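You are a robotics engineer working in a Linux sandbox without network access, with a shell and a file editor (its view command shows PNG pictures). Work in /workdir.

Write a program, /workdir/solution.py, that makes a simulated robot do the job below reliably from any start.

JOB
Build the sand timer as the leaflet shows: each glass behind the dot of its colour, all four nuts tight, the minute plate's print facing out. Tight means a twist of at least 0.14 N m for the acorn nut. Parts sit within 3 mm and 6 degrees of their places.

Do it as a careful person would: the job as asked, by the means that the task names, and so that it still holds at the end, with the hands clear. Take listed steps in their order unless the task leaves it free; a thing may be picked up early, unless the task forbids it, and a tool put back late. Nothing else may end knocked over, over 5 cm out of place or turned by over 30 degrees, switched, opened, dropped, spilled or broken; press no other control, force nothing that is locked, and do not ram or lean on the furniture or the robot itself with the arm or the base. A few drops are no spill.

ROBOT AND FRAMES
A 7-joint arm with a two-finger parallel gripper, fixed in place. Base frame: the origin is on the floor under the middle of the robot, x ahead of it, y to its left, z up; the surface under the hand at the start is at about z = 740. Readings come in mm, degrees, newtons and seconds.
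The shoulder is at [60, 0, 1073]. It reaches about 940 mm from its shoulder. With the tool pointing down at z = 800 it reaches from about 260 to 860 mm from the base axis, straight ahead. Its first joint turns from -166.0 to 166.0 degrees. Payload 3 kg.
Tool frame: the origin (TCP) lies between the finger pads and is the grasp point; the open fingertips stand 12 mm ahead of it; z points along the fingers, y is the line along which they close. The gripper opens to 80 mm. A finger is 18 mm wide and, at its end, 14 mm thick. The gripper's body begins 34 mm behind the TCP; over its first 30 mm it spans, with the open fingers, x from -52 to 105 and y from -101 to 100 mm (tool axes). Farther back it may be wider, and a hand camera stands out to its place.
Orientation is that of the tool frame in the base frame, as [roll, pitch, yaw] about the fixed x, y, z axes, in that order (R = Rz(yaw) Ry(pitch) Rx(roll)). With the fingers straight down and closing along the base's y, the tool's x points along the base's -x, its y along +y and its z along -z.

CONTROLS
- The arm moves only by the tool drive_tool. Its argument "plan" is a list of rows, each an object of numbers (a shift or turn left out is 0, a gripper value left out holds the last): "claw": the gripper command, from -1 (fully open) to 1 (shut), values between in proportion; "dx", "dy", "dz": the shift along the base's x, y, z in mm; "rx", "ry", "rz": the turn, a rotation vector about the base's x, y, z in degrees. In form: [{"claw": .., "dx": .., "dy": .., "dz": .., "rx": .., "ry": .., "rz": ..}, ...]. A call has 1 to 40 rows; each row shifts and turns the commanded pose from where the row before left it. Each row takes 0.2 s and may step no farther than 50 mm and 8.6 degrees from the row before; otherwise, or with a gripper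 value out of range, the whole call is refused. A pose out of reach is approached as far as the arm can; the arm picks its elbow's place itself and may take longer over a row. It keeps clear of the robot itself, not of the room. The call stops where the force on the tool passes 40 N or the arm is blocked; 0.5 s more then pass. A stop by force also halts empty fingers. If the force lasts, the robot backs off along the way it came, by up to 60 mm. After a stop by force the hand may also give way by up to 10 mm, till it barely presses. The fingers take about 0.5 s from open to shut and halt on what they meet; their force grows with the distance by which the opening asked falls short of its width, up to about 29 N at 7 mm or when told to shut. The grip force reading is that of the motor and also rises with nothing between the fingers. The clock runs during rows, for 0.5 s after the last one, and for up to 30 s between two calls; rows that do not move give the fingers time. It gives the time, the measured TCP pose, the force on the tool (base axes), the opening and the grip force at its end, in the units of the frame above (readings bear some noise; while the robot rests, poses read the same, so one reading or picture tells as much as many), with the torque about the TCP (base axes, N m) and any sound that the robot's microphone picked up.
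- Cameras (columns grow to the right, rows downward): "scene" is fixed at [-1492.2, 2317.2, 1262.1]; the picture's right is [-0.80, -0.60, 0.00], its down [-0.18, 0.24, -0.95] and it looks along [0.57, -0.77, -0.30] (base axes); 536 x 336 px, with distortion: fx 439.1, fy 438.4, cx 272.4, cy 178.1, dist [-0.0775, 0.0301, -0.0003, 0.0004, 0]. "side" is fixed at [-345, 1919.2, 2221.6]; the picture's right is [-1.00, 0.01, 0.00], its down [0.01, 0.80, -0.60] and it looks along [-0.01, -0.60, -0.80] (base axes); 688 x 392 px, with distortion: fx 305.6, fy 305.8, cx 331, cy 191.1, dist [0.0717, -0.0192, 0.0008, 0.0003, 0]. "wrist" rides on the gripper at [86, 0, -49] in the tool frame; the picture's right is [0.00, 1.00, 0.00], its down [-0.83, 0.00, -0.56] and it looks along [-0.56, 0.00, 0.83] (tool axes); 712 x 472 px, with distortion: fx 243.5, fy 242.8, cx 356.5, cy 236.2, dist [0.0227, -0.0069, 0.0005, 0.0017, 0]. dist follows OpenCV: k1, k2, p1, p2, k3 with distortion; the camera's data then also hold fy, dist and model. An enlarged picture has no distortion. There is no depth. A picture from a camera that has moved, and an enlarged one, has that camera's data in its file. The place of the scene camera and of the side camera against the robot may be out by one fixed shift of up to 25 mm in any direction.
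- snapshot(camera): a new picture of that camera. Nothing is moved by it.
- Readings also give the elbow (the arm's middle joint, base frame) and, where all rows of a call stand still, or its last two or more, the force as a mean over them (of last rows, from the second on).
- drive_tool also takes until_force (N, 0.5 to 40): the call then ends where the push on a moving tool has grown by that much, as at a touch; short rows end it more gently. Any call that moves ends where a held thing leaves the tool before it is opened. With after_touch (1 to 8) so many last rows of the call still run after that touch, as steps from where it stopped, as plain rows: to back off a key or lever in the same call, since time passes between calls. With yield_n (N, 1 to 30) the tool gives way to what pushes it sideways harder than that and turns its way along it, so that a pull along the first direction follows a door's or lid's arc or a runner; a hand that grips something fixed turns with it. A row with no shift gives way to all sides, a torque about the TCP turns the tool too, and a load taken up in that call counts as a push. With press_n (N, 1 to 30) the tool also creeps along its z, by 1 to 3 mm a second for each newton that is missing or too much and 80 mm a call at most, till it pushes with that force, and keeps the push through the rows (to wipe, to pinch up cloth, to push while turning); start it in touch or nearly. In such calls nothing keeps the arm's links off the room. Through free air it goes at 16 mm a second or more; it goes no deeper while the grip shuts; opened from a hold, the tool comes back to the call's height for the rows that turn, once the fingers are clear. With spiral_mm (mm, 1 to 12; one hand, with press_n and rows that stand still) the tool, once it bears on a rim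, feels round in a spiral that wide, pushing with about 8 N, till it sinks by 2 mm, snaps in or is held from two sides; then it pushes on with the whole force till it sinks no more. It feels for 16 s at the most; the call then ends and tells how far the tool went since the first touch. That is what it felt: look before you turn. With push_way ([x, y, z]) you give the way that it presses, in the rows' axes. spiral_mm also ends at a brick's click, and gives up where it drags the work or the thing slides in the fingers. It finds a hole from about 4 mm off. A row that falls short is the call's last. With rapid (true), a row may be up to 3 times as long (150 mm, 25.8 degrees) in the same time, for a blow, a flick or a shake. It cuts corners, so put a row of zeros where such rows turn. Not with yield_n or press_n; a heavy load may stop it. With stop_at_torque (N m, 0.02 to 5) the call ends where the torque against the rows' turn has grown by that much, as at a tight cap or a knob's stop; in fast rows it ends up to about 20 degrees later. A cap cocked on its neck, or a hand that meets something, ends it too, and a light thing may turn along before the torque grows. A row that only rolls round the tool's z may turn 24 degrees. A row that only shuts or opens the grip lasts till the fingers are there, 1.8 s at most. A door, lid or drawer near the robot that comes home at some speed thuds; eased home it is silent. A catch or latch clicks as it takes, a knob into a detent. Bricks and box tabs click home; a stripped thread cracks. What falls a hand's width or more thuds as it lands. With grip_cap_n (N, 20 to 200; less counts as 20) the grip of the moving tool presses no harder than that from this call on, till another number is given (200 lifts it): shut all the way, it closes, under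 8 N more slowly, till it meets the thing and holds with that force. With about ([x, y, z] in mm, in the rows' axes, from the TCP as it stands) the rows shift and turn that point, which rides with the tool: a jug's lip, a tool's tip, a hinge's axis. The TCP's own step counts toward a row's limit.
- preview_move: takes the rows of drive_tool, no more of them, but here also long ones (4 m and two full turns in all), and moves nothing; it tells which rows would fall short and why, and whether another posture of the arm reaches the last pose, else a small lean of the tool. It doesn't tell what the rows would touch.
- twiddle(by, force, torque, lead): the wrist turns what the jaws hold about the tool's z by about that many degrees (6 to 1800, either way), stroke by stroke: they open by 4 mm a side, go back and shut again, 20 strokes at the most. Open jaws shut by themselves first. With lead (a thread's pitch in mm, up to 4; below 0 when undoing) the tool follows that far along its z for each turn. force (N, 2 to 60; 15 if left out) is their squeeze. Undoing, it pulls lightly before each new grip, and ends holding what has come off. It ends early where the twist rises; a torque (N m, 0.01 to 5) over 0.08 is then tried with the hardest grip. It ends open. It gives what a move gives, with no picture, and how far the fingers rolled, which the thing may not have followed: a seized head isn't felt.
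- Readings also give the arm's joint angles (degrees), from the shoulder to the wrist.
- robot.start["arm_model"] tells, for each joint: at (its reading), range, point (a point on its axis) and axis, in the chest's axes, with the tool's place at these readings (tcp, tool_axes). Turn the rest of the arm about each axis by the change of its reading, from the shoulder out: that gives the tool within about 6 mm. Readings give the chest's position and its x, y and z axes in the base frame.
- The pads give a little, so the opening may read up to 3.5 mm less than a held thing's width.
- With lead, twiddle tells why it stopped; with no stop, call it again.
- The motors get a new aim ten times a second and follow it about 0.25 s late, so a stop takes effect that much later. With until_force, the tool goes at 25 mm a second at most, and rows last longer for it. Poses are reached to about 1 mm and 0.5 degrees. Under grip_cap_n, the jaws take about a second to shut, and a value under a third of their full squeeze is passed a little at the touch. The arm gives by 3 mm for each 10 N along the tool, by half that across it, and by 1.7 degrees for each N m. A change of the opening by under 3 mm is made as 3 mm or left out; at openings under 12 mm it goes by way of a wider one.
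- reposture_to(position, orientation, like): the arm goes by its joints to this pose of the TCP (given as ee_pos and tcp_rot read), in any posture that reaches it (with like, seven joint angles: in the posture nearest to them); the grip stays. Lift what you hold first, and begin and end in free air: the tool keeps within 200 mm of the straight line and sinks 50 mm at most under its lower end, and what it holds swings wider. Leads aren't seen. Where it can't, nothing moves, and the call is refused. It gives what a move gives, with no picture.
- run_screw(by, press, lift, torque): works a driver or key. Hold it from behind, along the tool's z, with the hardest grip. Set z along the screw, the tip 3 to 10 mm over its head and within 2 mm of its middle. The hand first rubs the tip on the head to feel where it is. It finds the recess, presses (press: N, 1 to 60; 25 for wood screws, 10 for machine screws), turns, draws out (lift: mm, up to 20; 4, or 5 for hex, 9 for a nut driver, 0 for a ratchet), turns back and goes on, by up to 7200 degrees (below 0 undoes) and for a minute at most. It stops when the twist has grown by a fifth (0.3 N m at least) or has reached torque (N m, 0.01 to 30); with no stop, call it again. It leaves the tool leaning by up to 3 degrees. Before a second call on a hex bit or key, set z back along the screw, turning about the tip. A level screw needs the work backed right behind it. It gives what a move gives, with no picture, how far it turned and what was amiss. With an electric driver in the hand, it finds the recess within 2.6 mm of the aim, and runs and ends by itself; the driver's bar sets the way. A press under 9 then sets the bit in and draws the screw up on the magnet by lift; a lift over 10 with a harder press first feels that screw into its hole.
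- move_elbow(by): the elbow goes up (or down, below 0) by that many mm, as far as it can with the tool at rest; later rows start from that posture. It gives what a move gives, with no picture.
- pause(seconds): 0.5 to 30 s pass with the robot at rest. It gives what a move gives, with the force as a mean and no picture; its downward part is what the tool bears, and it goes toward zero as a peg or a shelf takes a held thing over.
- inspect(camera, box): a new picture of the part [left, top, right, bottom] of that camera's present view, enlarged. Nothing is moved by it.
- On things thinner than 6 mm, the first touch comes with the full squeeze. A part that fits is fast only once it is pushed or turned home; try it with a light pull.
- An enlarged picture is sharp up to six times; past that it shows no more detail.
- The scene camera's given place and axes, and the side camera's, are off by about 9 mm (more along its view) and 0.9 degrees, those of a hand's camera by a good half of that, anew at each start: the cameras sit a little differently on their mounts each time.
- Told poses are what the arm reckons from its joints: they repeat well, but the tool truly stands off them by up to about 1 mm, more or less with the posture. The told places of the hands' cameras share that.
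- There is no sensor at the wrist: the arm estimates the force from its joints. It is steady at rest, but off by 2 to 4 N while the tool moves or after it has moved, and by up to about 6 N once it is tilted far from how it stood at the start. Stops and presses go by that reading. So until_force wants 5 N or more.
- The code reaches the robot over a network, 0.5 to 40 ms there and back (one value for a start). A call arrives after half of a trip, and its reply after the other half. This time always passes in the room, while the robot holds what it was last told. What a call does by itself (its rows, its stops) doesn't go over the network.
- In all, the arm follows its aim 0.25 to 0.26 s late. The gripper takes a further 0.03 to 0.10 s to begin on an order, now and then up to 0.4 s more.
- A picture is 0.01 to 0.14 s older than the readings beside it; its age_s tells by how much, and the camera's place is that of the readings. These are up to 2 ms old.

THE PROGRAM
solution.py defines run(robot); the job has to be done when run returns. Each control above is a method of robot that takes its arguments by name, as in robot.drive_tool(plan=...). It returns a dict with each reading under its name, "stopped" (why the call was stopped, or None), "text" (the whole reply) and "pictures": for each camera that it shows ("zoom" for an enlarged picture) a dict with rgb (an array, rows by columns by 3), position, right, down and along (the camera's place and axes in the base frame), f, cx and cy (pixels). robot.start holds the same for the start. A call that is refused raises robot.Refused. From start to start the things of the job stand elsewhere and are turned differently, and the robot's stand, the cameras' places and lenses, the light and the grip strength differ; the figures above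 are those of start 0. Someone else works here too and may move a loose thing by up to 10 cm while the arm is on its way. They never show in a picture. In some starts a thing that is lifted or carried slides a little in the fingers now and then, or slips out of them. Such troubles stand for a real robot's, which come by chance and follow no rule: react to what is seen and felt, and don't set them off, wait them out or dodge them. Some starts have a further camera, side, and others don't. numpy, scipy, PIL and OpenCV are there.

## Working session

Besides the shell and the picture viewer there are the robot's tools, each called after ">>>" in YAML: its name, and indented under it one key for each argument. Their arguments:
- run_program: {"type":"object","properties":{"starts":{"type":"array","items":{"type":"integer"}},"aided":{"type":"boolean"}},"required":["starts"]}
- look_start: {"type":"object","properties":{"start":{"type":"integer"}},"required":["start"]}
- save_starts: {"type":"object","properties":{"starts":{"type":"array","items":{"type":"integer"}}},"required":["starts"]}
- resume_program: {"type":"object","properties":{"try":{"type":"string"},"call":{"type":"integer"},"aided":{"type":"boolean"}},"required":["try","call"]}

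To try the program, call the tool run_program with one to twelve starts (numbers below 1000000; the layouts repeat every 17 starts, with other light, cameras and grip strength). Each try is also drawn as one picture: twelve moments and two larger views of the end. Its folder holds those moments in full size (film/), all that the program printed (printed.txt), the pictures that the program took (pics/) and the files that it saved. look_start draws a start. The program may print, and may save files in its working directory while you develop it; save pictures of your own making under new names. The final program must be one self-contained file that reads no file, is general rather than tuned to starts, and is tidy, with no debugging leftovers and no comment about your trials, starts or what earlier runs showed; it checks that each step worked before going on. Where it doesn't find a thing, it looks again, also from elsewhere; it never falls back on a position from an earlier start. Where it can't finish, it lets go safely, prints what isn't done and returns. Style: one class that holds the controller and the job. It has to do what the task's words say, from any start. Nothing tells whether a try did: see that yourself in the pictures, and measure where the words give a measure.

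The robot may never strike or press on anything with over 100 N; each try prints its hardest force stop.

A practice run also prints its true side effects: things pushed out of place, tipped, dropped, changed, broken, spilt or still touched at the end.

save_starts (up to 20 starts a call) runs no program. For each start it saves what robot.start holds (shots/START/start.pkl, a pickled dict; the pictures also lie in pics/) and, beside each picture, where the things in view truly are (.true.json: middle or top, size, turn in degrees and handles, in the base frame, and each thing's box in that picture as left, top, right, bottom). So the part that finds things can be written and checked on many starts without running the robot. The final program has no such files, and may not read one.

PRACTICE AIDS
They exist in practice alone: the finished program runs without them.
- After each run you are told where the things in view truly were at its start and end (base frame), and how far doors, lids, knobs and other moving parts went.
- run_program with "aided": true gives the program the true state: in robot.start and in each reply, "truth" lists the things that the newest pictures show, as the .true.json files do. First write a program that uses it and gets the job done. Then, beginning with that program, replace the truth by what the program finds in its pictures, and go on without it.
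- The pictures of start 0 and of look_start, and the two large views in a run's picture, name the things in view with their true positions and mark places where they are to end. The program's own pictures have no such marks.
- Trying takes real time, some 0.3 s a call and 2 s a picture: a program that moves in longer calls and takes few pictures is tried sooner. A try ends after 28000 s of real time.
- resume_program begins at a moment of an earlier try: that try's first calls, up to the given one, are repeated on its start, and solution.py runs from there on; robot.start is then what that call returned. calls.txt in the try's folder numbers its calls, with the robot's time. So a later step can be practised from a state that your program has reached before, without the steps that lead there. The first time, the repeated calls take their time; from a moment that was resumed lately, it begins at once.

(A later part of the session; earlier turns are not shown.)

```bash
cd /workdir && wc -l src/* && cat mk.sh && cat src/a_head* src/b_geom* src/c_shapes*
```

```text
   13 src/a_head.py
   68 src/b_geom.py
  133 src/c_shapes.py
  169 src/d_vision.py
   30 src/e_hand.py
  389 src/f_scene.py
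   68 src/g_arm.py
  218 src/h_plan.py
  627 src/i_job.py
 1715 total
#!/bin/bash
# usage: mk.sh "dict(...)" [experiment file]   |  mk.sh final
cd /workdir
if [ "$1" = final ]; then cat src/*.py > solution.py; else { cat src/*.py; echo; echo "OPT = ${1:-dict()}"; cat devwrap.py; [ -n "$2" ] && cat $2; } > solution.py; fi
python -m py_compile solution.py && wc -l solution.py
"""Builds the sand timer in the leaflet's order, guided by the wrist camera and by touch.

Lengths are in mm, angles in degrees, and poses are 4 x 4 matrices in the robot's base frame.
"""
from itertools import chain, permutations, product
from types import SimpleNamespace

import cv2
import numpy as np
from scipy.optimize import least_squares
from scipy.spatial import ConvexHull, KDTree
from scipy.spatial.transform import Rotation


# ---------------------------------------------------------------- geometry

def shift(x=0.0, y=0.0, z=0.0):
    pose = np.eye(4)
    pose[:3, 3] = x, y, z
    return pose


def turn(x=0.0, y=0.0, z=0.0):
    """The pose that turns by a rotation vector."""
    pose = np.eye(4)
    pose[:3, :3] = Rotation.from_rotvec([x, y, z], degrees=True).as_matrix()
    return pose


def inverse(pose):
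    result = np.eye(4)
    result[:3, :3] = pose[:3, :3].T
    result[:3, 3] = -pose[:3, :3].T @ pose[:3, 3]
    return result


def apply(pose, points):
    return np.asarray(points, float) @ pose[:3, :3].T + pose[:3, 3]


def nudge(pose, step):
    """Shifts a pose by step[:3] and turns it about its own origin by step[3:], in base axes."""
    result = turn(*step[3:]) @ pose
    result[:3, 3] = pose[:3, 3] + step[:3]
    return result


def difference(start, goal):
    """The step with which nudge leads from start to goal."""
    rotation = Rotation.from_matrix(goal[:3, :3] @ start[:3, :3].T).as_rotvec(degrees=True)
    return np.r_[goal[:3, 3] - start[:3, 3], rotation]


def heading(vector):
    return np.degrees(np.arctan2(vector[1], vector[0]))


def unit(vector):
    return vector / np.maximum(np.linalg.norm(vector, axis=-1, keepdims=True), 1e-9)


def angle_between(a, b):
    return np.degrees(np.arccos(np.clip(unit(np.asarray(a, float)) @ unit(np.asarray(b, float)), -1, 1)))


def corners(xs, ys, zs):
    return np.array(list(product(xs, ys, zs)), float)


def circle_edge(x, y, z, radius, spacing=1.5):
    """Points along a level circle, each with its tangent, as rows of six numbers."""
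    a = np.linspace(0, 2 * np.pi, max(12, int(2 * np.pi * radius / spacing)), endpoint=False)
    return np.c_[x + radius * np.cos(a), y + radius * np.sin(a), z + 0 * a, -np.sin(a), np.cos(a), 0 * a]


def line_edge(a, b, spacing=3.0):
    a, b = np.asarray(a, float), np.asarray(b, float)
    count = max(1, int(np.linalg.norm(b - a) / spacing))
    points = a + np.outer((np.arange(count) + 0.5) / count, b - a)
    return np.c_[points, np.tile(unit(b - a), (count, 1))]


# ---------------------------------------------------------------- the kit

def mirrored(half, length):
    return half + [(r, length - z) for r, z in reversed(half)]


def lathe(profile, rims, rings=(), solid=None):
    """The edges of a turned part, as a function of the eye's place.

    The profile lists (radius, height) from the bottom's middle round to the top's middle. Rims are the indices
    of its sharp corners, rings are further circles, and solid is the part of it that can't be seen through.
    """
    profile = np.array(profile, float)
    raster = np.zeros((1100, 220), np.uint8)
    cv2.fillPoly(raster, [np.round(np.array(solid or profile) * 10 + [0, 20]).astype(np.int32)], 1)
    raster = cv2.erode(raster, np.ones((5, 5), np.uint8))
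    slope = unit(np.diff(profile, axis=0))
    normals = np.c_[slope[:, 1], -slope[:, 0]]
    steps = np.r_[np.arange(0.4, 4, 0.4), np.arange(4, 36, 1.0), np.arange(36, 100, 2.5)]

    def edges(eye):
        rows = [circle_edge(0, 0, z, r) for r, z in rings]
        for i, (r, z) in enumerate(profile[1:-1], 1):
            if r > 0:
                rim = circle_edge(0, 0, z, r, 1.2)
                sight = eye - rim[:, :3]
                facing = np.c_[(sight[:, :2] * rim[:, :2]).sum(1) / r, sight[:, 2]] @ normals[i - 1:i + 1].T > 0
                rows.append(rim[facing.any(1) if i in rims else facing[:, 0] != facing[:, 1]])
        for (r0, z0), (r1, z1), (nr, nz) in zip(profile, profile[1:], normals):
            cosine = (nr * r0 - nz * (eye[2] - z0)) / (nr * np.hypot(*eye[:2]) + 1e-9)
            if nr > 0.1 and abs(cosine) < 1:
                for a in np.radians(heading(eye)) + np.arccos(cosine) * np.array([-1, 1]):
                    c, s = np.cos(a), np.sin(a)
                    rows.append(line_edge([r0 * c, r0 * s, z0], [r1 * c, r1 * s, z1], 1.2))
        rows = np.vstack(rows)
        ray = rows[:, None, :3] + steps[:, None] * unit(eye - rows[:, :3])[:, None]
        column = np.minimum(np.hypot(ray[..., 0], ray[..., 1]) * 10, 219).astype(int)
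        return rows[~raster[np.clip(ray[..., 2] * 10 + 20, 0, 1099).astype(int), column].any(1)]

    return edges


def slab_edges(outline, low, high, eye):
    """The edges that an eye sees of a slab whose outline runs counter-clockwise."""
    rows = []
    near, far = (high, low) if eye[2] > (low + high) / 2 else (low, high)
    for a, b in zip(outline, np.roll(outline, -1, 0)):
        rows.append(line_edge([*a, near], [*b, near]))
        if (b - a)[1] * (eye[0] - a[0]) > (b - a)[0] * (eye[1] - a[1]):
            rows.append(line_edge([*a, far], [*b, far]))
    return np.vstack(rows)


def four_quarters(quarter):
    half = quarter + [(-x, y) for x, y in reversed(quarter)]
    return np.array(half + [(-x, -y) for x, y in half], float)


# The base's frame lies on the table under the middle pocket; x runs along it and -y is its front.
DECK = 22.0
POCKETS = (-46.0, 0.0, 46.0)
RODS = tuple(product((-80.0, 80.0), (-28.0, 28.0)))
ROD_TIP = 137.0
DOT_Y, SLOT_Y, SLOT_END, SLOT_DEPTH = -30.0, -57.0, 65.7, 8.0
BASE_OUTLINE = four_quarters([(105, 46), (103.4, 52), (99, 56.4), (93, 58)]) - [0, 12]
TOP_OUTLINE = four_quarters([(94, 37), (92.5, 40.5), (89, 42), (67.5, 42), (64.5, 40.6), (53, 26.5), (50, 25)])
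LEAFLET_WIDTH, LEAFLET_LENGTH, LEAFLET_LEAN = 422.0, 300.0, 30.0


def leaflet_edges(eye):
    left, top_left, right, top_right = apply(shift(z=4.5) @ turn(x=-LEAFLET_LEAN), corners(
        (-LEAFLET_WIDTH / 2, LEAFLET_WIDTH / 2), (0,), (0, LEAFLET_LENGTH)))
    return np.vstack([line_edge(left, right, 6), line_edge(left, top_left, 6), line_edge(right, top_right, 6)])


def base_edges(eye):
    """What shows of the base at every stage of the build: its rim, the dots and the slot."""
    rows = [line_edge([*a, DECK], [*b, DECK]) for a, b in zip(BASE_OUTLINE, np.roll(BASE_OUTLINE, -1, 0))]
    rows += [circle_edge(x, DOT_Y, DECK, 7.5) for x in POCKETS]
    for side in (-1, 1):
        rows.append(line_edge([-64, SLOT_Y + 2 * side, DECK], [64, SLOT_Y + 2 * side, DECK]))
        rows.append(line_edge([side * SLOT_END, SLOT_Y - 1, DECK], [side * SLOT_END, SLOT_Y + 1, DECK], 0.6))
    return np.vstack(rows)


def bare_base_edges(eye):
    rows = [base_edges(eye)] + [circle_edge(x, 0, DECK, 15.6, 2) for x in POCKETS]
    for x, y in RODS:
        across = 2.9 * unit(np.cross(eye - [x, y, 0], [0, 0, 1]))
        rows += [line_edge([x, y, DECK + 3] + side * across, [x, y, ROD_TIP - 12] + side * across, 5) for side in (-1, 1)]
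    return np.vstack(rows)


def top_edges(eye):
    face = 12.0 if eye[2] > 6 else 0.0
    holes = [circle_edge(x, 0, face, 9.0) for x in POCKETS] + [circle_edge(x, y, face, 3.8, 1.0) for x, y in RODS]
    return np.vstack([slab_edges(TOP_OUTLINE, 0, 12, eye)] + holes)


def plate_edges(eye):
    """The plate's frame lies on the middle of its lower edge, with the print toward -y."""
    face = np.copysign(1.5, eye[1])
    rows = [line_edge([-65, y, 32], [65, y, 32]) for y in (-1.5, 1.5)]
    for x in (-65, 65):
        rows += [line_edge([x, face, 9], [x, face, 32], 1), line_edge([x, -1.5, 32], [x, 1.5, 32], 1)]
    return np.vstack(rows)


GLASS_HALF = [(0, 0), (9, 0), (10, 1), (10, 15), (15, 20), (17.1, 25), (17.1, 30), (14.3, 37.5), (8.3, 43.5), (6.8, 47.4)]
PROFILES = {
    "seat": [(0, 0), (13.5, 0), (15.08, 1.5), (15.08, 20), (12.1, 20), (10.6, 18.5), (10.6, 5), (0, 5)],
    "glass": mirrored(GLASS_HALF, 95),
    "cap": [(0, 12), (10.6, 12), (10.6, 1.5), (12.1, 0), (13.58, 0), (13.58, 14.2), (12.8, 15), (8.05, 15), (8.05, 24.5), (5.5, 27), (0, 27)],
    "spindle": mirrored([(0, 20), (3.6, 20), (3.6, 1.5), (5, 0), (9.08, 0), (9.08, 12), (6.6, 15), (8.6, 19), (6.6, 23), (9.08, 38)], 96),
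    "nut": [(0, 10), (3, 10), (3, 0.6), (3.6, 0), (10.3, 0), (11.1, 0.8), (11.1, 14), (5, 16.5), (6.4, 21), (5, 25.8), (0, 28.4)],
}
EDGES = {
    "seat": lathe(PROFILES["seat"], rims=(3, 4, 5)),
    "glass": lathe(PROFILES["glass"], rims=(5, 6, 8, 11), rings=((17.1, 65), (17.1, 70)),
                   solid=GLASS_HALF[:7] + [(0.5, 36), (0.5, 43.5), (8.3, 43.5), (6.8, 47.5), (8.3, 51.5), (0, 51.5)]),
    "cap": lathe(PROFILES["cap"], rims=(2, 4, 5, 8, 9)),
    "spindle": lathe(PROFILES["spindle"], rims=(2, 4, 15, 17)),
    "nut": lathe(PROFILES["nut"], rims=(2, 4, 6)),
    "top": top_edges,
    "plate": plate_edges,
}
HEIGHTS = {kind: max(z for _, z in profile) for kind, profile in PROFILES.items()} | {"top": 12, "plate": 32}
RADII = {kind: max(r for r, _ in profile) for kind, profile in PROFILES.items()}
SOLIDS = {kind: [np.vstack([circle_edge(0, 0, z, max(r, 0.1), 4)[:, :3] for r, z in pair]) for pair in zip(profile, profile[1:])]
          for kind, profile in PROFILES.items()}
SOLIDS["top"] = [corners((-94, -56), (-42, 42), (0, 12)), corners((-56, 56), (-25, 25), (0, 12)), corners((56, 94), (-42, 42), (0, 12))]
SOLIDS["plate"] = [corners((-65, 65), (-1.5, 1.5), (0, 32))]
```

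```bash
cd /workdir && cat src/d_vision* src/e_hand*
```

```text
# ---------------------------------------------------------------- pictures

LEVEL = np.eye(6)[[0, 1, 5]]


def stitch(pictures):
    """Joins enlarged pictures from one camera pose into one, of even exposure: its pixels, focal length and centre."""
    focal = max(picture["f"] for picture in pictures)
    spans = [(np.array([(0, 0), p["rgb"].shape[1::-1]]) - [p["cx"], p["cy"]]) * focal / p["f"] for p in pictures]
    low, high = np.min(spans, axis=(0, 1)), np.max(spans, axis=(0, 1))
    size = tuple(np.round(high - low).astype(int))
    whole = np.full(size[::-1] + (3,), np.nan, np.float32)
    for picture, span in zip(pictures, spans):
        warp = np.c_[np.eye(2) * focal / picture["f"], span[0] - low]
        piece = cv2.warpAffine(picture["rgb"].astype(np.float32), warp, size, borderValue=[np.nan] * 3)
        ratios = (whole / (piece + 0.01))[np.isfinite(whole + piece)]
        whole = np.where(np.isnan(whole), piece * (np.median(ratios) if len(ratios) else 1), whole)
    return whole * 255 / max(255, np.nanmax(whole)), focal, -low


def project(view, points):
    """Pixels and depths of points in a view."""
    local = (np.asarray(points, float) - view.pose[:3, 3]) @ view.pose[:3, :3]
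    depth = local[..., 2]
    return local[..., :2] / np.maximum(depth, 1.0)[..., None] * view.focal + view.centre, depth


def cast(view, pixels, height):
    """Where the rays through pixels meet the level plane at a height."""
    flat = (np.asarray(pixels, float) - view.centre) / view.focal
    rays = np.concatenate([flat, np.ones_like(flat[..., :1])], -1) @ view.pose[:3, :3].T
    return view.pose[:3, 3] + rays * ((height - view.pose[2, 3]) / np.minimum(rays[..., 2:], -1e-3))


def in_frame(view, pixels, border=3):
    rows, columns = view.rgb.shape[:2]
    return ((pixels > border) & (pixels < [columns - 1 - border, rows - 1 - border])).all(-1)


def crop(views, point, radius, most=3):
    """The parts of the views that show a place best, at most so many."""
    found = []
    for view in views:
        pixel, depth = project(view, point)
        if depth > 30 and in_frame(view, pixel) and not view.hidden[int(pixel[1]), int(pixel[0])]:
            box = project(view, point + corners(*[(-radius, radius)] * 3))[0]
            (left, top), (right, bottom) = np.maximum(box.min(0), 0).astype(int), box.max(0).astype(int)
            part = SimpleNamespace(rgb=view.rgb[top:bottom, left:right], hidden=view.hidden[top:bottom, left:right],
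                                   centre=view.centre - [left, top], focal=view.focal, pose=view.pose, table=view.table)
            shown = (~part.hidden).sum() / np.prod(np.ptp(box, axis=0))
            found.append((shown * view.focal / np.linalg.norm(point - view.pose[:3, 3]), part))
    return [part for _, part in sorted(found, key=lambda entry: -entry[0])[:most]]


def sample(image, pixels):
    pixels = pixels.astype(np.float32)
    return cv2.remap(image, pixels[..., 0], pixels[..., 1], cv2.INTER_LINEAR, borderMode=cv2.BORDER_REPLICATE)


def find_edges(view):
    """Adds to a view its colour gradients and, for eight directions, the distance to the nearest edge."""
    if hasattr(view, "tensor"):
        return
    smooth = cv2.GaussianBlur(view.rgb.astype(np.float32), (0, 0), 1.1)
    gx, gy = (cv2.Sobel(smooth, cv2.CV_32F, *order, scale=1 / 8) for order in ((1, 0), (0, 1)))
    view.tensor = np.dstack([(gx * gx).sum(2), (gx * gy).sum(2), (gy * gy).sum(2)])
    xx, xy, yy = view.tensor.transpose(2, 0, 1)
    strength = np.sqrt((xx + yy + np.hypot(xx - yy, 2 * xy)) / 2)
    direction = np.arctan2(2 * xy, xx - yy) / 2
    view.floor = max(1.6, 2.8 * float(np.percentile(strength, 35)))
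    dx, dy = ((strength * 50 * f(direction)).astype(np.int16) for f in (np.cos, np.sin))
    edges = cv2.Canny(dx, dy, 50 * view.floor, 90 * view.floor, L2gradient=True) > 0
    view.distance = []
    for index in range(8):
        along = np.abs((direction - index * np.pi / 8 + np.pi / 2) % np.pi - np.pi / 2) < 0.36
        view.distance.append(cv2.distanceTransform((~(edges & along)).astype(np.uint8), cv2.DIST_L2, 3))
    view.distance = np.minimum(view.distance, 255).astype(np.uint8)


def outline(view, edges, pose):
    """A model's edge points that a view can show: their places, pixels and normals in the picture."""
    rows = edges(apply(inverse(pose), view.pose[:3, 3]))
    points = apply(pose, rows[:, :3])
    pixels, depth = project(view, points)
    along = unit(project(view, points + 0.1 * rows[:, 3:] @ pose[:3, :3].T)[0] - pixels)
    keep = (depth > 20) & in_frame(view, pixels)
    keep[keep] = ~view.hidden[tuple(pixels[keep].astype(int).T[::-1])]
    return points[keep], pixels[keep], along[keep, ::-1] * [1, -1]


def edge_distance(view, pixels, normals):
    find_edges(view)
    index = np.round(np.arctan2(normals[..., 1], normals[..., 0]) / (np.pi / 8)).astype(int) % 8
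    column = np.clip(np.round(pixels[..., 0]).astype(int), 0, view.rgb.shape[1] - 1)
    row = np.clip(np.round(pixels[..., 1]).astype(int), 0, view.rgb.shape[0] - 1)
    return view.distance[index, row, column].astype(np.float32)


def match_shifts(views, edges, pose, shifts, slack):
    """For each shift of a pose, the share of the model's edges within slack mm of an edge in the pictures."""
    total, count = np.zeros(len(shifts)), 0
    for view in views:
        points, _, normals = outline(view, edges, pose)
        if len(points):
            every = 1 + len(points) // 250
            pixels, depth = project(view, points[::every] + shifts[:, None])
            allowed = np.maximum(1.5, slack * view.focal / np.median(depth))
            total += np.exp(-(edge_distance(view, pixels, normals[::every]) / allowed) ** 2).sum(1) * every
            count += pixels.shape[1] * every
    return total / max(count, 30)


def match(views, edges, pose, slack=0.35):
    return match_shifts(views, edges, pose, np.zeros((1, 3)), slack)[0]


def grid_shifts(reach, step, axes=np.eye(3)[:2]):
    ticks = np.arange(-round(reach / step), round(reach / step) + 1) * step
    return np.array(list(product(ticks, repeat=len(axes)))) @ axes


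def snap(view, edges, pose, reach):
    """Pairs model edge points with the picture's edges up to reach mm away: points, pixels, normals."""
    find_edges(view)
    points, pixels, normals = outline(view, edges, pose)
    if len(points) < 3:
        return points[:0], pixels[:0], normals[:0]
    span = max(2.0, reach * view.focal / np.median(project(view, points)[1]))
    offsets = np.arange(-np.ceil(span) - 1, np.ceil(span) + 1.5, 0.5)
    probes = pixels[:, None] + offsets[:, None] * normals[:, None]
    xx, xy, yy = sample(view.tensor, probes).transpose(2, 0, 1)
    nx, ny = normals[:, :1], normals[:, 1:]
    across = np.sqrt(np.maximum(nx * nx * xx + 2 * nx * ny * xy + ny * ny * yy, 0))
    before, here, after = across[:, :-4], across[:, 2:-2], across[:, 4:]
    peak = (here >= before) & (here > after) & (here > view.floor) & (here ** 2 > 0.75 * (xx + yy)[:, 2:-2])
    merit = peak * np.sqrt(here) * np.exp(-(offsets[2:-2] / span) ** 2)
    at = np.arange(len(points)), merit.argmax(1)
    bend = np.minimum(before[at] - 2 * here[at] + after[at], -1e-6)
    offset = offsets[2:-2][at[1]] + np.clip((before[at] - after[at]) / (2 * bend), -0.6, 0.6)
    found = merit[at] > 0
    return points[found], (pixels + offset[:, None] * normals)[found], normals[found]


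def refine(views, edges, pose, freedom, reaches=(1.5, 1.0, 0.6, 0.4, 0.4)):
    """Fits a pose to the pictures' edges.

    The rows of freedom are the steps (as for nudge) that the pose may take, each as long as it is likely.
    """
    freedom = np.asarray(freedom, float)
    total = np.zeros(len(freedom))
    for reach in reaches:
        slopes, errors = [np.zeros((0, len(freedom)))], [np.zeros(0)]
        for view in views:
            points, targets, normals = snap(view, edges, pose, reach)
            pixels, depth = project(view, points)
            moves = freedom[:, None, :3] + np.cross(np.radians(freedom[:, None, 3:]), points - pose[:3, 3])
            scale = depth / view.focal
            slopes.append((((project(view, points + 1e-3 * moves)[0] - pixels) * 1e3 * normals).sum(-1) * scale).T)
            errors.append(((targets - pixels) * normals).sum(-1) * scale)
        slopes, errors = np.concatenate(slopes), np.concatenate(errors)
        step = np.zeros(len(freedom))
        for width in (reach, reach / 2, reach / 3):
            weights = 4 / (1 + ((errors - slopes @ step) / width) ** 2) ** 2
            step = np.linalg.solve(slopes.T * weights @ slopes + np.eye(len(freedom)), slopes.T * weights @ errors - total)
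        total += step
        pose = nudge(pose, step @ freedom)
    return pose



# ---------------------------------------------------------------- the hand

BODY = [corners((-20, 20), (-103, 103), (-35, -85)),
        corners((-32, 32), (-103, 103), (-83, -115)),
        corners((-52, 0), (-18.5, 18.5), (-45, -115)),
        np.array([(x, y, z) for x, z in ((30, -86), (96, -46), (113, -68), (113, -115), (30, -115)) for y in (-13, 13)]),
        corners((-70, 110), (-45, 45), (-112, -215))]
FINGER = [corners((-9.2, 9.2), (0, 14.2), (12.2, -5.5)),
          np.r_[corners((-10, 10), (6, 16), (-5,)), corners((-11, 11), (6, 27), (-28, -40))],
          corners((-11, 11), (0, 27), (-28, -40))]


def fingers(gap):
    return [(solid + [0, gap / 2, 0]) * [1, side, 1] for solid in FINGER for side in (-1, 1)]


def hide(view, solids):
    """Marks as hidden what lies behind some convex solids."""
    mask = view.hidden.astype(np.uint8)
    for solid in solids:
        pixels = np.clip(project(view, solid)[0], -9000, 9000)
        cv2.fillConvexPoly(mask, cv2.convexHull(pixels.astype(np.int32)), 1)
    view.hidden = mask > 0


def hide_hand(view, tool, gap, margin):
    solids = fingers(gap) + [corners((-21, 21), (-103, 103), (-36, -42))]
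    hide(view, [apply(tool, solid + margin * np.sign(solid - solid.mean(0))) for solid in solids])
```

```bash
cd /workdir && cat src/f_scene*
```

```text
# ---------------------------------------------------------------- finding things

# The kit's colours as polygons over log(red / green) and log(blue / green), each less that of the table.
TINTS = {
    "table": [(-0.15, -0.15), (0.06, -0.15), (0.06, 0.09), (-0.15, 0.09)],
    "steel": [(0.08, 0.03), (0.28, 0.03), (0.26, 0.3), (0, 0.3), (0, 0.12), (0.08, 0.1)],
    "ivory": [(0.1, -0.12), (0.29, -0.12), (0.29, 0.02), (0.1, 0.02)],
    "wood": [(0.3, -0.06), (0.4, -0.05), (0.56, -0.35), (0.62, -0.55), (0.47, -0.55), (0.3, -0.35)],
    "walnut": [(0.29, 0.2), (0.3, 0.05), (0.41, -0.05), (0.57, -0.35), (0.72, -0.4), (0.68, -0.1), (0.42, 0.2)],
    "yellow": [(0, -2), (0.8, -2), (0.62, -0.6), (0.46, -0.55), (0.29, -0.35), (0.15, -0.25), (0, -0.3)],
    "red": [(0.72, -0.2), (2, -0.2), (2, 0.5), (0.55, 0.5), (0.6, 0.1)],
    "blue": [(-0.5, 0.36), (0.35, 0.36), (0.35, 2), (-0.5, 2)],
}
PALETTE = np.zeros((256, 256), np.uint8)
for number, polygon in enumerate(TINTS.values(), 1):
    cv2.fillPoly(PALETTE, [np.round(np.array(polygon) * 64 + 128).astype(np.int32)], number)
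COLOURS = {"seat": ("wood",), "cap": ("steel",), "nut": ("yellow",), "spindle": ("wood",), "glass": ("blue", "yellow", "red")}
FLOORS = {"glass": (0, 6), "spindle": (0, 8)}
LEAST_SCORE = {"seat": 0.74, "glass": 0.55, "cap": 0.6, "spindle": 0.55, "top": 0.5, "nut": 0.65, "plate": 0.45}
SURE_SCORE = {"seat": 0.82, "glass": 0.55, "cap": 0.66, "spindle": 0.55, "nut": 0.88}
SANDS = ("blue", "yellow", "red")
CELL, CELLS = 3.0, (560, 760)
MAP = np.array([[CELL, 0, -500], [0, CELL, -1140], [0, 0, 1]])


def tint(rgb):
    level = np.log(cv2.GaussianBlur(rgb.astype(np.float32), (0, 0), 0.8) + 6)
    return level[..., ::2] - level[..., 1:2]


def table_tint(rgb):
    """The table's tint in a picture that shows mostly table."""
    tints = tint(rgb).reshape(-1, 2)[::7]
    middle = np.median(tints[tints[:, 0] <= np.percentile(tints[:, 0], 40)], axis=0)
    return np.median(tints[(np.abs(tints - middle) < 0.08).all(1)], axis=0)


def coloured(view, *colours):
    """The mask of a view's pixels that have one of some colours."""
    if not hasattr(view, "colours"):
        index = np.clip((tint(view.rgb) - view.table) * 64 + 128.5, 0, 255).astype(np.uint8)
        view.colours = PALETTE[index[..., 1], index[..., 0]] * ~view.hidden
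    return np.isin(np.arange(256), [1 + list(TINTS).index(colour) for colour in colours])[view.colours]


def flatten(view, mask, height):
    """A view's mask as it falls on the map of a level plane, from 0 to 1."""
    plane = (inverse(view.pose) @ shift(z=height))[:3, [0, 1, 3]] @ MAP
    lens = np.array([[view.focal, 0, view.centre[0]], [0, view.focal, view.centre[1]], [0, 0, 1]])
    return cv2.warpPerspective(mask.astype(np.float32), lens @ plane, CELLS, flags=cv2.INTER_LINEAR | cv2.WARP_INVERSE_MAP)


def votes(views, height, *colours):
    """For each cell of the map at a height, the share of the views of it that show one of some colours."""
    seen = sum(flatten(view, ~view.hidden, height) for view in views)
    return sum(flatten(view, coloured(view, *colours), height) for view in views) / np.maximum(seen, 1.5)


def seen_through(views, height):
    """The cells of the map at a height through which some view shows the bare table."""
    masks = (morph(coloured(view, "table"), cv2.MORPH_ERODE, 3) for view in views)
    return sum(flatten(view, mask, height) for view, mask in zip(views, masks)) > 0.8


def cell_points(cells):
    return cells * CELL + MAP[:2, 2]


def cells_within(points):
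    """The cells of the map inside the convex hull of some points."""
    hull = cv2.convexHull(np.round((points[:, :2] - MAP[:2, 2]) / CELL).astype(np.int32))
    return cv2.fillConvexPoly(np.zeros(CELLS[::-1], np.uint8), hull, 1) > 0


def morph(mask, operation, size):
    disc = np.hypot(*np.indices((size, size)) - size // 2) < size / 2
    return cv2.morphologyEx(mask.astype(np.uint8), operation, disc.astype(np.uint8)) > 0


def oblong(cells):
    """The smallest oblong round some cells: its pose, with x along it, its length and its width."""
    middle, (length, width), angle = cv2.minAreaRect(cell_points(cells).astype(np.float32))
    return shift(*middle) @ turn(z=angle + 90 * (width > length)), max(length, width) + CELL, min(length, width) + CELL


def patches(mask):
    """For each patch of a mask: its pixels, as rows of column and row."""
    count, labels, boxes, _ = cv2.connectedComponentsWithStats(mask.astype(np.uint8))
    return [np.argwhere(labels[y:y + h, x:x + w] == label)[:, ::-1] + [x, y]
            for label, (x, y, w, h, area) in enumerate(boxes) if label and area > 3]


def find_base(views, table):
    """The base's pose, found by its row of three dots, and the dots' colours from -x to +x."""
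    best = 0.3, None, None
    for view in views:
        dots = []
        for colour in SANDS:
            for patch in patches(coloured(view, colour)):
                points = cast(view, patch, table + DECK)
                if all(5 < side < 22 for side in cv2.minAreaRect(points[:, :2].astype(np.float32))[1]):
                    dots.append((colour, points.mean(0)))
        for row in permutations(dots, 3):
            colours, (first, middle, last) = zip(*row)
            if len(set(colours)) == 3 and abs(np.linalg.norm(last - first) - 92) < 7 \
                    and np.linalg.norm(first + last - 2 * middle) < 6:
                pose = shift(*middle) @ turn(z=heading(last - first)) @ shift(0, -DOT_Y, -DECK)
                near = crop([view], pose[:3, 3], 130)
                pose = refine(near, base_edges, pose, 2 * np.eye(6), (4, 2, 1))
                score = match(near, base_edges, pose, 1.0) - match(near, base_edges, pose @ shift(0, 2 * DOT_Y) @ turn(z=180), 1.0) / 2
                if score > best[0]:
                    best = score, shift(*apply(pose, [0, 0, DECK])[:2], table) @ turn(z=heading(pose[:3, 0])), colours
    return best[1:]


def calibrate(views, base):
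    """From views of the base: the correction to the camera's told pose, the base's pose and the misfit in mm."""
    pairs = []
    for view in views:
        guesses = search([view], bare_base_edges, base, grid_shifts(24, 2), 3)[0], find_base([view], base[2, 3])[0]
        poses = [refine([view], bare_base_edges, guess, 3 * np.eye(6), (4, 3, 2, 1, 0.6, 0.4))
                 for guess in guesses if guess is not None]
        pose = max(poses, key=lambda pose: match([view], bare_base_edges, pose))
        points, pixels, normals = snap(view, bare_base_edges, pose, 0.5)
        if match([view], bare_base_edges, pose) > 0.8 and len(points) > 250:
            pairs.append((view, apply(inverse(pose), points), pixels, normals))

    def unpack(x):
        return shift(*x[:3]) @ turn(*x[3:6]), nudge(base, np.r_[x[6:9], 0, 0, x[9]])

    def errors(x):
        correction, pose = unpack(x)
        rows = [x[:10] / [20, 20, 20, 2, 2, 2, 50, 50, 0.25, 10], x[10:] / np.tile([0.2] * 3 + [0.04] * 3, len(pairs))]
        for (view, points, pixels, normals), play in zip(pairs, x[10:].reshape(-1, 6)):
            camera = SimpleNamespace(pose=nudge(view.pose @ correction, play), focal=view.focal, centre=view.centre)
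            seen, depth = project(camera, apply(pose, points))
            rows.append(((seen - pixels) * normals).sum(1) * depth / view.focal * 3)
        return np.concatenate(rows)

    if len(pairs) < 3:
        return np.eye(4), base, np.inf
    rough = least_squares(errors, np.zeros(10 + 6 * len(pairs)), max_nfev=8)
    fit = least_squares(errors, rough.x, loss="soft_l1", max_nfev=12)
    return *unpack(fit.x), np.abs(fit.x[10:].reshape(-1, 6)[:, :3]).max()


def find_table(bare):
    """The corners of the table's top, counter-clockwise, from the cells seen bare."""
    pose, length, width = oblong(max(patches(morph(bare, cv2.MORPH_OPEN, 5)), key=len))
    return apply(pose, np.array([(1, 1, 0), (-1, 1, 0), (-1, -1, 0), (1, -1, 0)]) * [length / 2, width / 2, 0])


def find_leaflet(views, table, covered):
    """The leaflet's pose, at the middle of its foot with y leading back, from the cells that it covers."""
    paper = covered & (votes(views, table, "steel", "ivory") > 0.5)
    sheets = patches(morph(paper, cv2.MORPH_OPEN, 5))
    if not sheets:
        return None
    hull = cv2.convexHull(cell_points(max(sheets, key=len)).astype(np.float32))
    hull = cv2.approxPolyDP(hull, 8, True)[:, 0]
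    sides = [shift(*(a + b) / 2, table) @ turn(z=heading(b - a)) for a, b in zip(hull, np.roll(hull, -1, 0))]
    poses = []
    for side in sides:
        if side[:2, 1] @ unit(side[:2, 3]) > 0.7:
            near = crop(views, side[:3, 3] + [0, 0, 20], 260, 4)
            shifts = grid_shifts(1, 1 / 20, side[:3, :2].T * [[100], [20]])
            pose = shift(*shifts[match_shifts(near, leaflet_edges, side, shifts, 5).argmax()]) @ side
            pose = refine(near, leaflet_edges, pose, LEVEL * 5, (10, 6, 3, 2))
            poses.append((match(near, leaflet_edges, pose, 3), pose))
    score, pose = max(poses, key=lambda entry: entry[0], default=(0, None))
    return pose if score > 0.5 else None


def middle_of(part):
    return apply(part.pose, [0, 0, HEIGHTS[part.kind] / 2])


def is_upright(part):
    return part.pose[2, 2] > 0.9


def search(views, edges, pose, shifts, slack):
    """The best of some shifts of a pose, and its match."""
    scores = match_shifts(views, edges, pose, shifts, slack)
    return shift(*shifts[scores.argmax()]) @ pose, scores.max()


def overlap(views, kind, pose):
    """How well a turned part's silhouette agrees with what is not bare table in the views, from 0 to 1."""
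    both = either = 0
    for view in views:
        shape = SimpleNamespace(**{**vars(view), "hidden": np.zeros_like(view.hidden)})
        hide(shape, [apply(pose, solid) for solid in SOLIDS[kind]])
        scale = view.focal / project(view, pose[:3, 3])[1]
        around = cv2.distanceTransform((~shape.hidden).astype(np.uint8), cv2.DIST_L2, 3) < 7 * scale
        seen = np.where(shape.hidden, ~coloured(view, "table"), coloured(view, *COLOURS[kind])) & around & ~view.hidden
        both += (seen & shape.hidden).sum() / scale
        either += ((seen | shape.hidden) & ~view.hidden).sum() / scale
    return both / max(either, 1)


def settle(views, kind, pose, freedom):
    """A part fitted to the views from a close guess, with its score."""
    pose = refine(views, EDGES[kind], pose, freedom)
    score = match(views, EDGES[kind], pose, 0.5)
    if kind in ("seat", "cap", "nut"):
        share = 0.25 if kind == "cap" else 0.5
        score += share * (overlap(views, kind, pose) - score)
    return SimpleNamespace(kind=kind, pose=pose, score=score, colour=None)


def best_of(parts):
    return max(parts, key=lambda part: part.score)


def locate_standing(views, kind, place, reach, table):
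    """A turned part that stands within reach of a place, on the table or in its holder."""
    near = crop(views, np.r_[place[:2], table + HEIGHTS[kind] / 2], HEIGHTS[kind] / 2 + reach + 8)
    guesses = [search(near, EDGES[kind], shift(*place[:2], table + floor), grid_shifts(reach, 1.5), 1.5)[0]
               for floor in FLOORS.get(kind, (0,))]
    return best_of(settle(near, kind, guess, LEVEL[:2]) for guess in guesses)


def locate_fallen(views, kind, place, reach, floor):
    """A turned part that lies on its side or stands on its head within reach of a place."""
    height = HEIGHTS[kind]
    near = crop(views, np.r_[place[:2], floor + RADII[kind]], height / 2 + reach + 8)
    spot = shift(*place[:2], floor)
    rests = [spot @ turn(z=a) @ shift(z=RADII[kind]) @ turn(y=90) @ shift(z=-height / 2)
             for a in (range(0, 360, 20) if height < 50 else range(0, 180, 6))]
    if height < 50:
        rests.append(spot @ shift(z=height) @ turn(x=180))
    rests = [search(near, EDGES[kind], pose, grid_shifts(reach, 1.5), 1.5) for pose in rests]
    rests.sort(key=lambda entry: -entry[1] - overlap(near, kind, entry[0]))
    return best_of(settle(near, kind, pose, LEVEL * [[1], [1], [5]]) for pose, _ in rests[:3])


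def locate_top(views, guess):
    """The top, level or propped on something, from a guess at its outline on the table."""
    near = crop(views, guess[:3, 3], 125)
    shifts = np.vstack([grid_shifts(12, 3) + [0, 0, z] for z in (0, 6, 12, 18)])
    leans = (0, 0), (-8, 0), (8, 0), (0, -7), (0, 7)
    guesses = [search(near, top_edges, guess @ turn(z=a) @ turn(*lean), shifts, 3) for a in (-4, 0, 4) for lean in leans]
    guesses.sort(key=lambda entry: -entry[1])
    return best_of(settle(near, "top", refine(near, top_edges, pose, 3 * np.eye(6), (5, 3, 2)), np.eye(6))
                   for pose, _ in guesses[:3])


def print_seen(views, pose):
    """The share of the plate's -y face that the views show in the colours of its printed dots."""
    face = apply(pose, corners(np.arange(-63, 63.5, 0.5), (-1.5,), np.arange(13, 30)))
    shares = [0.0]
    for view in views:
        pixels = project(view, face)[0]
        if angle_between(view.pose[:3, 3] - pose[:3, 3], -pose[:3, 1]) < 72 and in_frame(view, pixels).all():
            shares.append(coloured(view, "red", "blue")[tuple(pixels.round().astype(int).T[::-1])].mean())
    return max(shares)


def locate_plate(views, guess):
    """The plate standing in its block, from a guess at the block's outline."""
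    near = crop(views, guess[:3, 3], 90, 4)
    shifts = grid_shifts(1, 1 / 10, guess[:3, :2].T * [[14], [10]])
    pose = max((search(near, plate_edges, guess @ turn(z=a), shifts, 1.5) for a in range(-8, 9, 2)), key=lambda entry: entry[1])[0]
    plate = settle(near, "plate", pose, LEVEL)
    front, back = print_seen(views, plate.pose), print_seen(views, plate.pose @ turn(z=180))
    plate.pose = plate.pose @ turn(z=180 * (back > front))
    plate.score *= max(front, back) > 0.004
    return plate


def peaks(scores, least, spacing, most):
    """The places of the highest cells of a map."""
    scores, found = scores.copy(), []
    while len(found) < most and scores.max() > least:
        cell = np.unravel_index(scores.argmax(), scores.shape)[::-1]
        found.append(cell_points(np.array(cell)))
        cv2.circle(scores, tuple(map(int, cell)), int(spacing / CELL), 0, -1)
    return found


def spots(scores, radius):
    """How much each cell of a map stands out as the middle of a round spot."""
    inner, outer = (int(2 * r / CELL) | 1 for r in (0.7 * radius, radius + 10))
    ring = cv2.circle(np.zeros((outer + 2, outer + 2), np.float32), (outer // 2 + 1,) * 2, outer // 2, 1)
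    return cv2.blur(scores, (inner, inner)) - cv2.filter2D(scores, -1, ring / ring.sum())


def oblongs(mask, lengths, widths):
    """The poses of the patches of a map that have a given size."""
    shapes = [oblong(patch) for size in (5, 11) for patch in patches(morph(mask, cv2.MORPH_OPEN, size))]
    return [pose for pose, length, width in shapes if lengths[0] < length < lengths[1] and widths[0] < width < widths[1]]


def distinct(parts):
    """The parts that pass for real, best first, and one for each place."""
    kept = []
    for part in sorted(parts, key=lambda part: -part.score):
        if part.score > LEAST_SCORE[part.kind] and all(np.linalg.norm(middle_of(part) - middle_of(other)) > 18 for other in kept):
            kept.append(part)
    return kept


def find_turned(views, table, area, kind, colour, count):
    """At most so many turned parts of one kind and colour within an area of the map."""
    height, radius = HEIGHTS[kind], RADII[kind]
    low = votes(views, table + 12, colour) * (area & ~seen_through(views, table + 12))
    if kind == "spindle":
        wood = np.minimum(votes(views, table + 60, colour), votes(views, table + 88, colour))
        seeds = peaks(cv2.blur(wood, (3, 3)) * (area & ~seen_through(views, table + 88)), 0.45, 20, 30)
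    elif kind == "glass":
        seeds = peaks(spots(votes(views, table + 28, colour), 15) * (area & ~seen_through(views, table + 28)), 0.25, 20, 3)
    else:
        seeds = peaks(spots(low, radius) * area, 0.25, 20, 14)
    found = [locate_standing(views, kind, seed, 15 if height > 50 else 8, table) for seed in seeds]
    sure = [part for part in distinct(found) if part.score > SURE_SCORE[kind]]
    if len(sure) < count:
        if height > 50:
            seeds = [cell_points(patch).mean(0) for patch in patches(low > 0.5) if 25 < len(patch) < 350]
        seeds = [seed for seed in seeds if all(np.linalg.norm(seed - part.pose[:2, 3]) > 25 for part in sure)]
        found += [locate_fallen(views, kind, seed, 24 if height > 50 else 8, table) for seed in seeds[:8]]
    return distinct(found)[:count]


def find_parts(views, table, area, wanted):
    """The loose parts within an area of the map, given a list of the kinds and colours wanted."""
    parts = []
    for kind, colour in dict.fromkeys(wanted):
        if kind == "top":
            outlines = oblongs(area & morph(votes(views, table + 20, colour) > 0.5, cv2.MORPH_CLOSE, 7), (150, 230), (50, 125))
            found = distinct(locate_top(views, shift(z=table) @ pose) for pose in outlines)[:1]
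        elif kind == "plate":
            outlines = oblongs(area & ~seen_through(views, table + 8), (70, 145), (28, 64))
            found = distinct(locate_plate(views, shift(z=table + 5) @ pose) for pose in outlines)[:1]
        else:
            found = find_turned(views, table, area, kind, colour, wanted.count((kind, colour)))
        for part in found:
            part.colour = colour
        parts += found
    return parts


def relocate(view, part, reach, table):
    """A loose part as a view shows it, within reach of where it was."""
    if part.kind in PROFILES and is_upright(part) and part.pose[2, 3] < table + 10:
        found = locate_standing([view], part.kind, part.pose[:3, 3], reach, table)
        found.pose[:3, :3] = part.pose[:3, :3]
        return found
    edges, turns = EDGES[part.kind], (-3, 0, 3) if part.kind in ("top", "plate") else (-16, -8, 0, 8, 16)
    guesses = [search([view], edges, nudge(part.pose, [0, 0, 0, 0, 0, a]), grid_shifts(reach, 1.5), 1.5) for a in turns]
    freedom = np.eye(6) if part.kind == "top" else LEVEL * [[1], [1], [3]]
    return settle([view], part.kind, max(guesses, key=lambda entry: entry[1])[0], freedom)


def plate_in_slot(end, out):
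    """The plate's pose on the base with one end so far out over the slot's rim and the other on the slot's floor."""
    pitch = np.degrees(np.arcsin(SLOT_DEPTH / (130 - out)))
    return shift(end * SLOT_END, SLOT_Y, DECK) @ turn(y=-end * pitch) @ shift(x=end * (out - 65))


def locate_in_slot(view, base):
    """How well a view shows the plate in the base's slot, which end stands out (0 for neither), and how far."""
    floor = shift(0, SLOT_Y, DECK - SLOT_DEPTH)
    cases = [(0, 0, floor)] + [(end, out, plate_in_slot(end, out)) for end in (-1, 1) for out in range(0, 60, 3)]
    along, across = base[:3, :2].T
    freedom = [[*along, 0, 0, 0], [*across / 3, 0, 0, 0], [0, 0, 0, *along], [0, 0, 0, 0, 0, 0.3]]
    fits = []
    for end, out, pose in cases:
        leaning = [base @ floor @ turn(x=lean) @ inverse(floor) @ pose for lean in range(-8, 9, 2)]
        pose = max(leaning, key=lambda pose: match([view], plate_edges, pose, 1.0))
        fits.append((match([view], plate_edges, refine([view], plate_edges, pose, freedom, (1.0, 0.6, 0.4)), 0.5), end, out))
    return max(fits)


def find_fixtures(covered, parts, table):
    """Points over the low things that are no loose parts: the racks, the plate's block and whatever else is there."""
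    for part in parts:
        if part.pose[2, 3] < table + {"top": 17, "plate": 0}.get(part.kind, 3) or not is_upright(part):
            covered = covered & ~morph(cells_within(apply(part.pose, np.vstack(SOLIDS[part.kind]))), cv2.MORPH_DILATE, 5)
    points = cell_points(2 * np.argwhere(morph(covered, cv2.MORPH_OPEN, 5)[::2, ::2])[:, ::-1])
    return np.c_[points, np.full(len(points), table + 16)]


def find_walls(outline):
    """The table's edges other than the one toward the robot, as inward normals and offsets: walls may stand there."""
    normals = unit(np.roll(outline, -1, 0) - outline)[:, 1::-1] * [-1, 1]
    return sorted(zip(normals, (normals * outline[:, :2]).sum(1)), key=lambda wall: wall[1])[:3]
```

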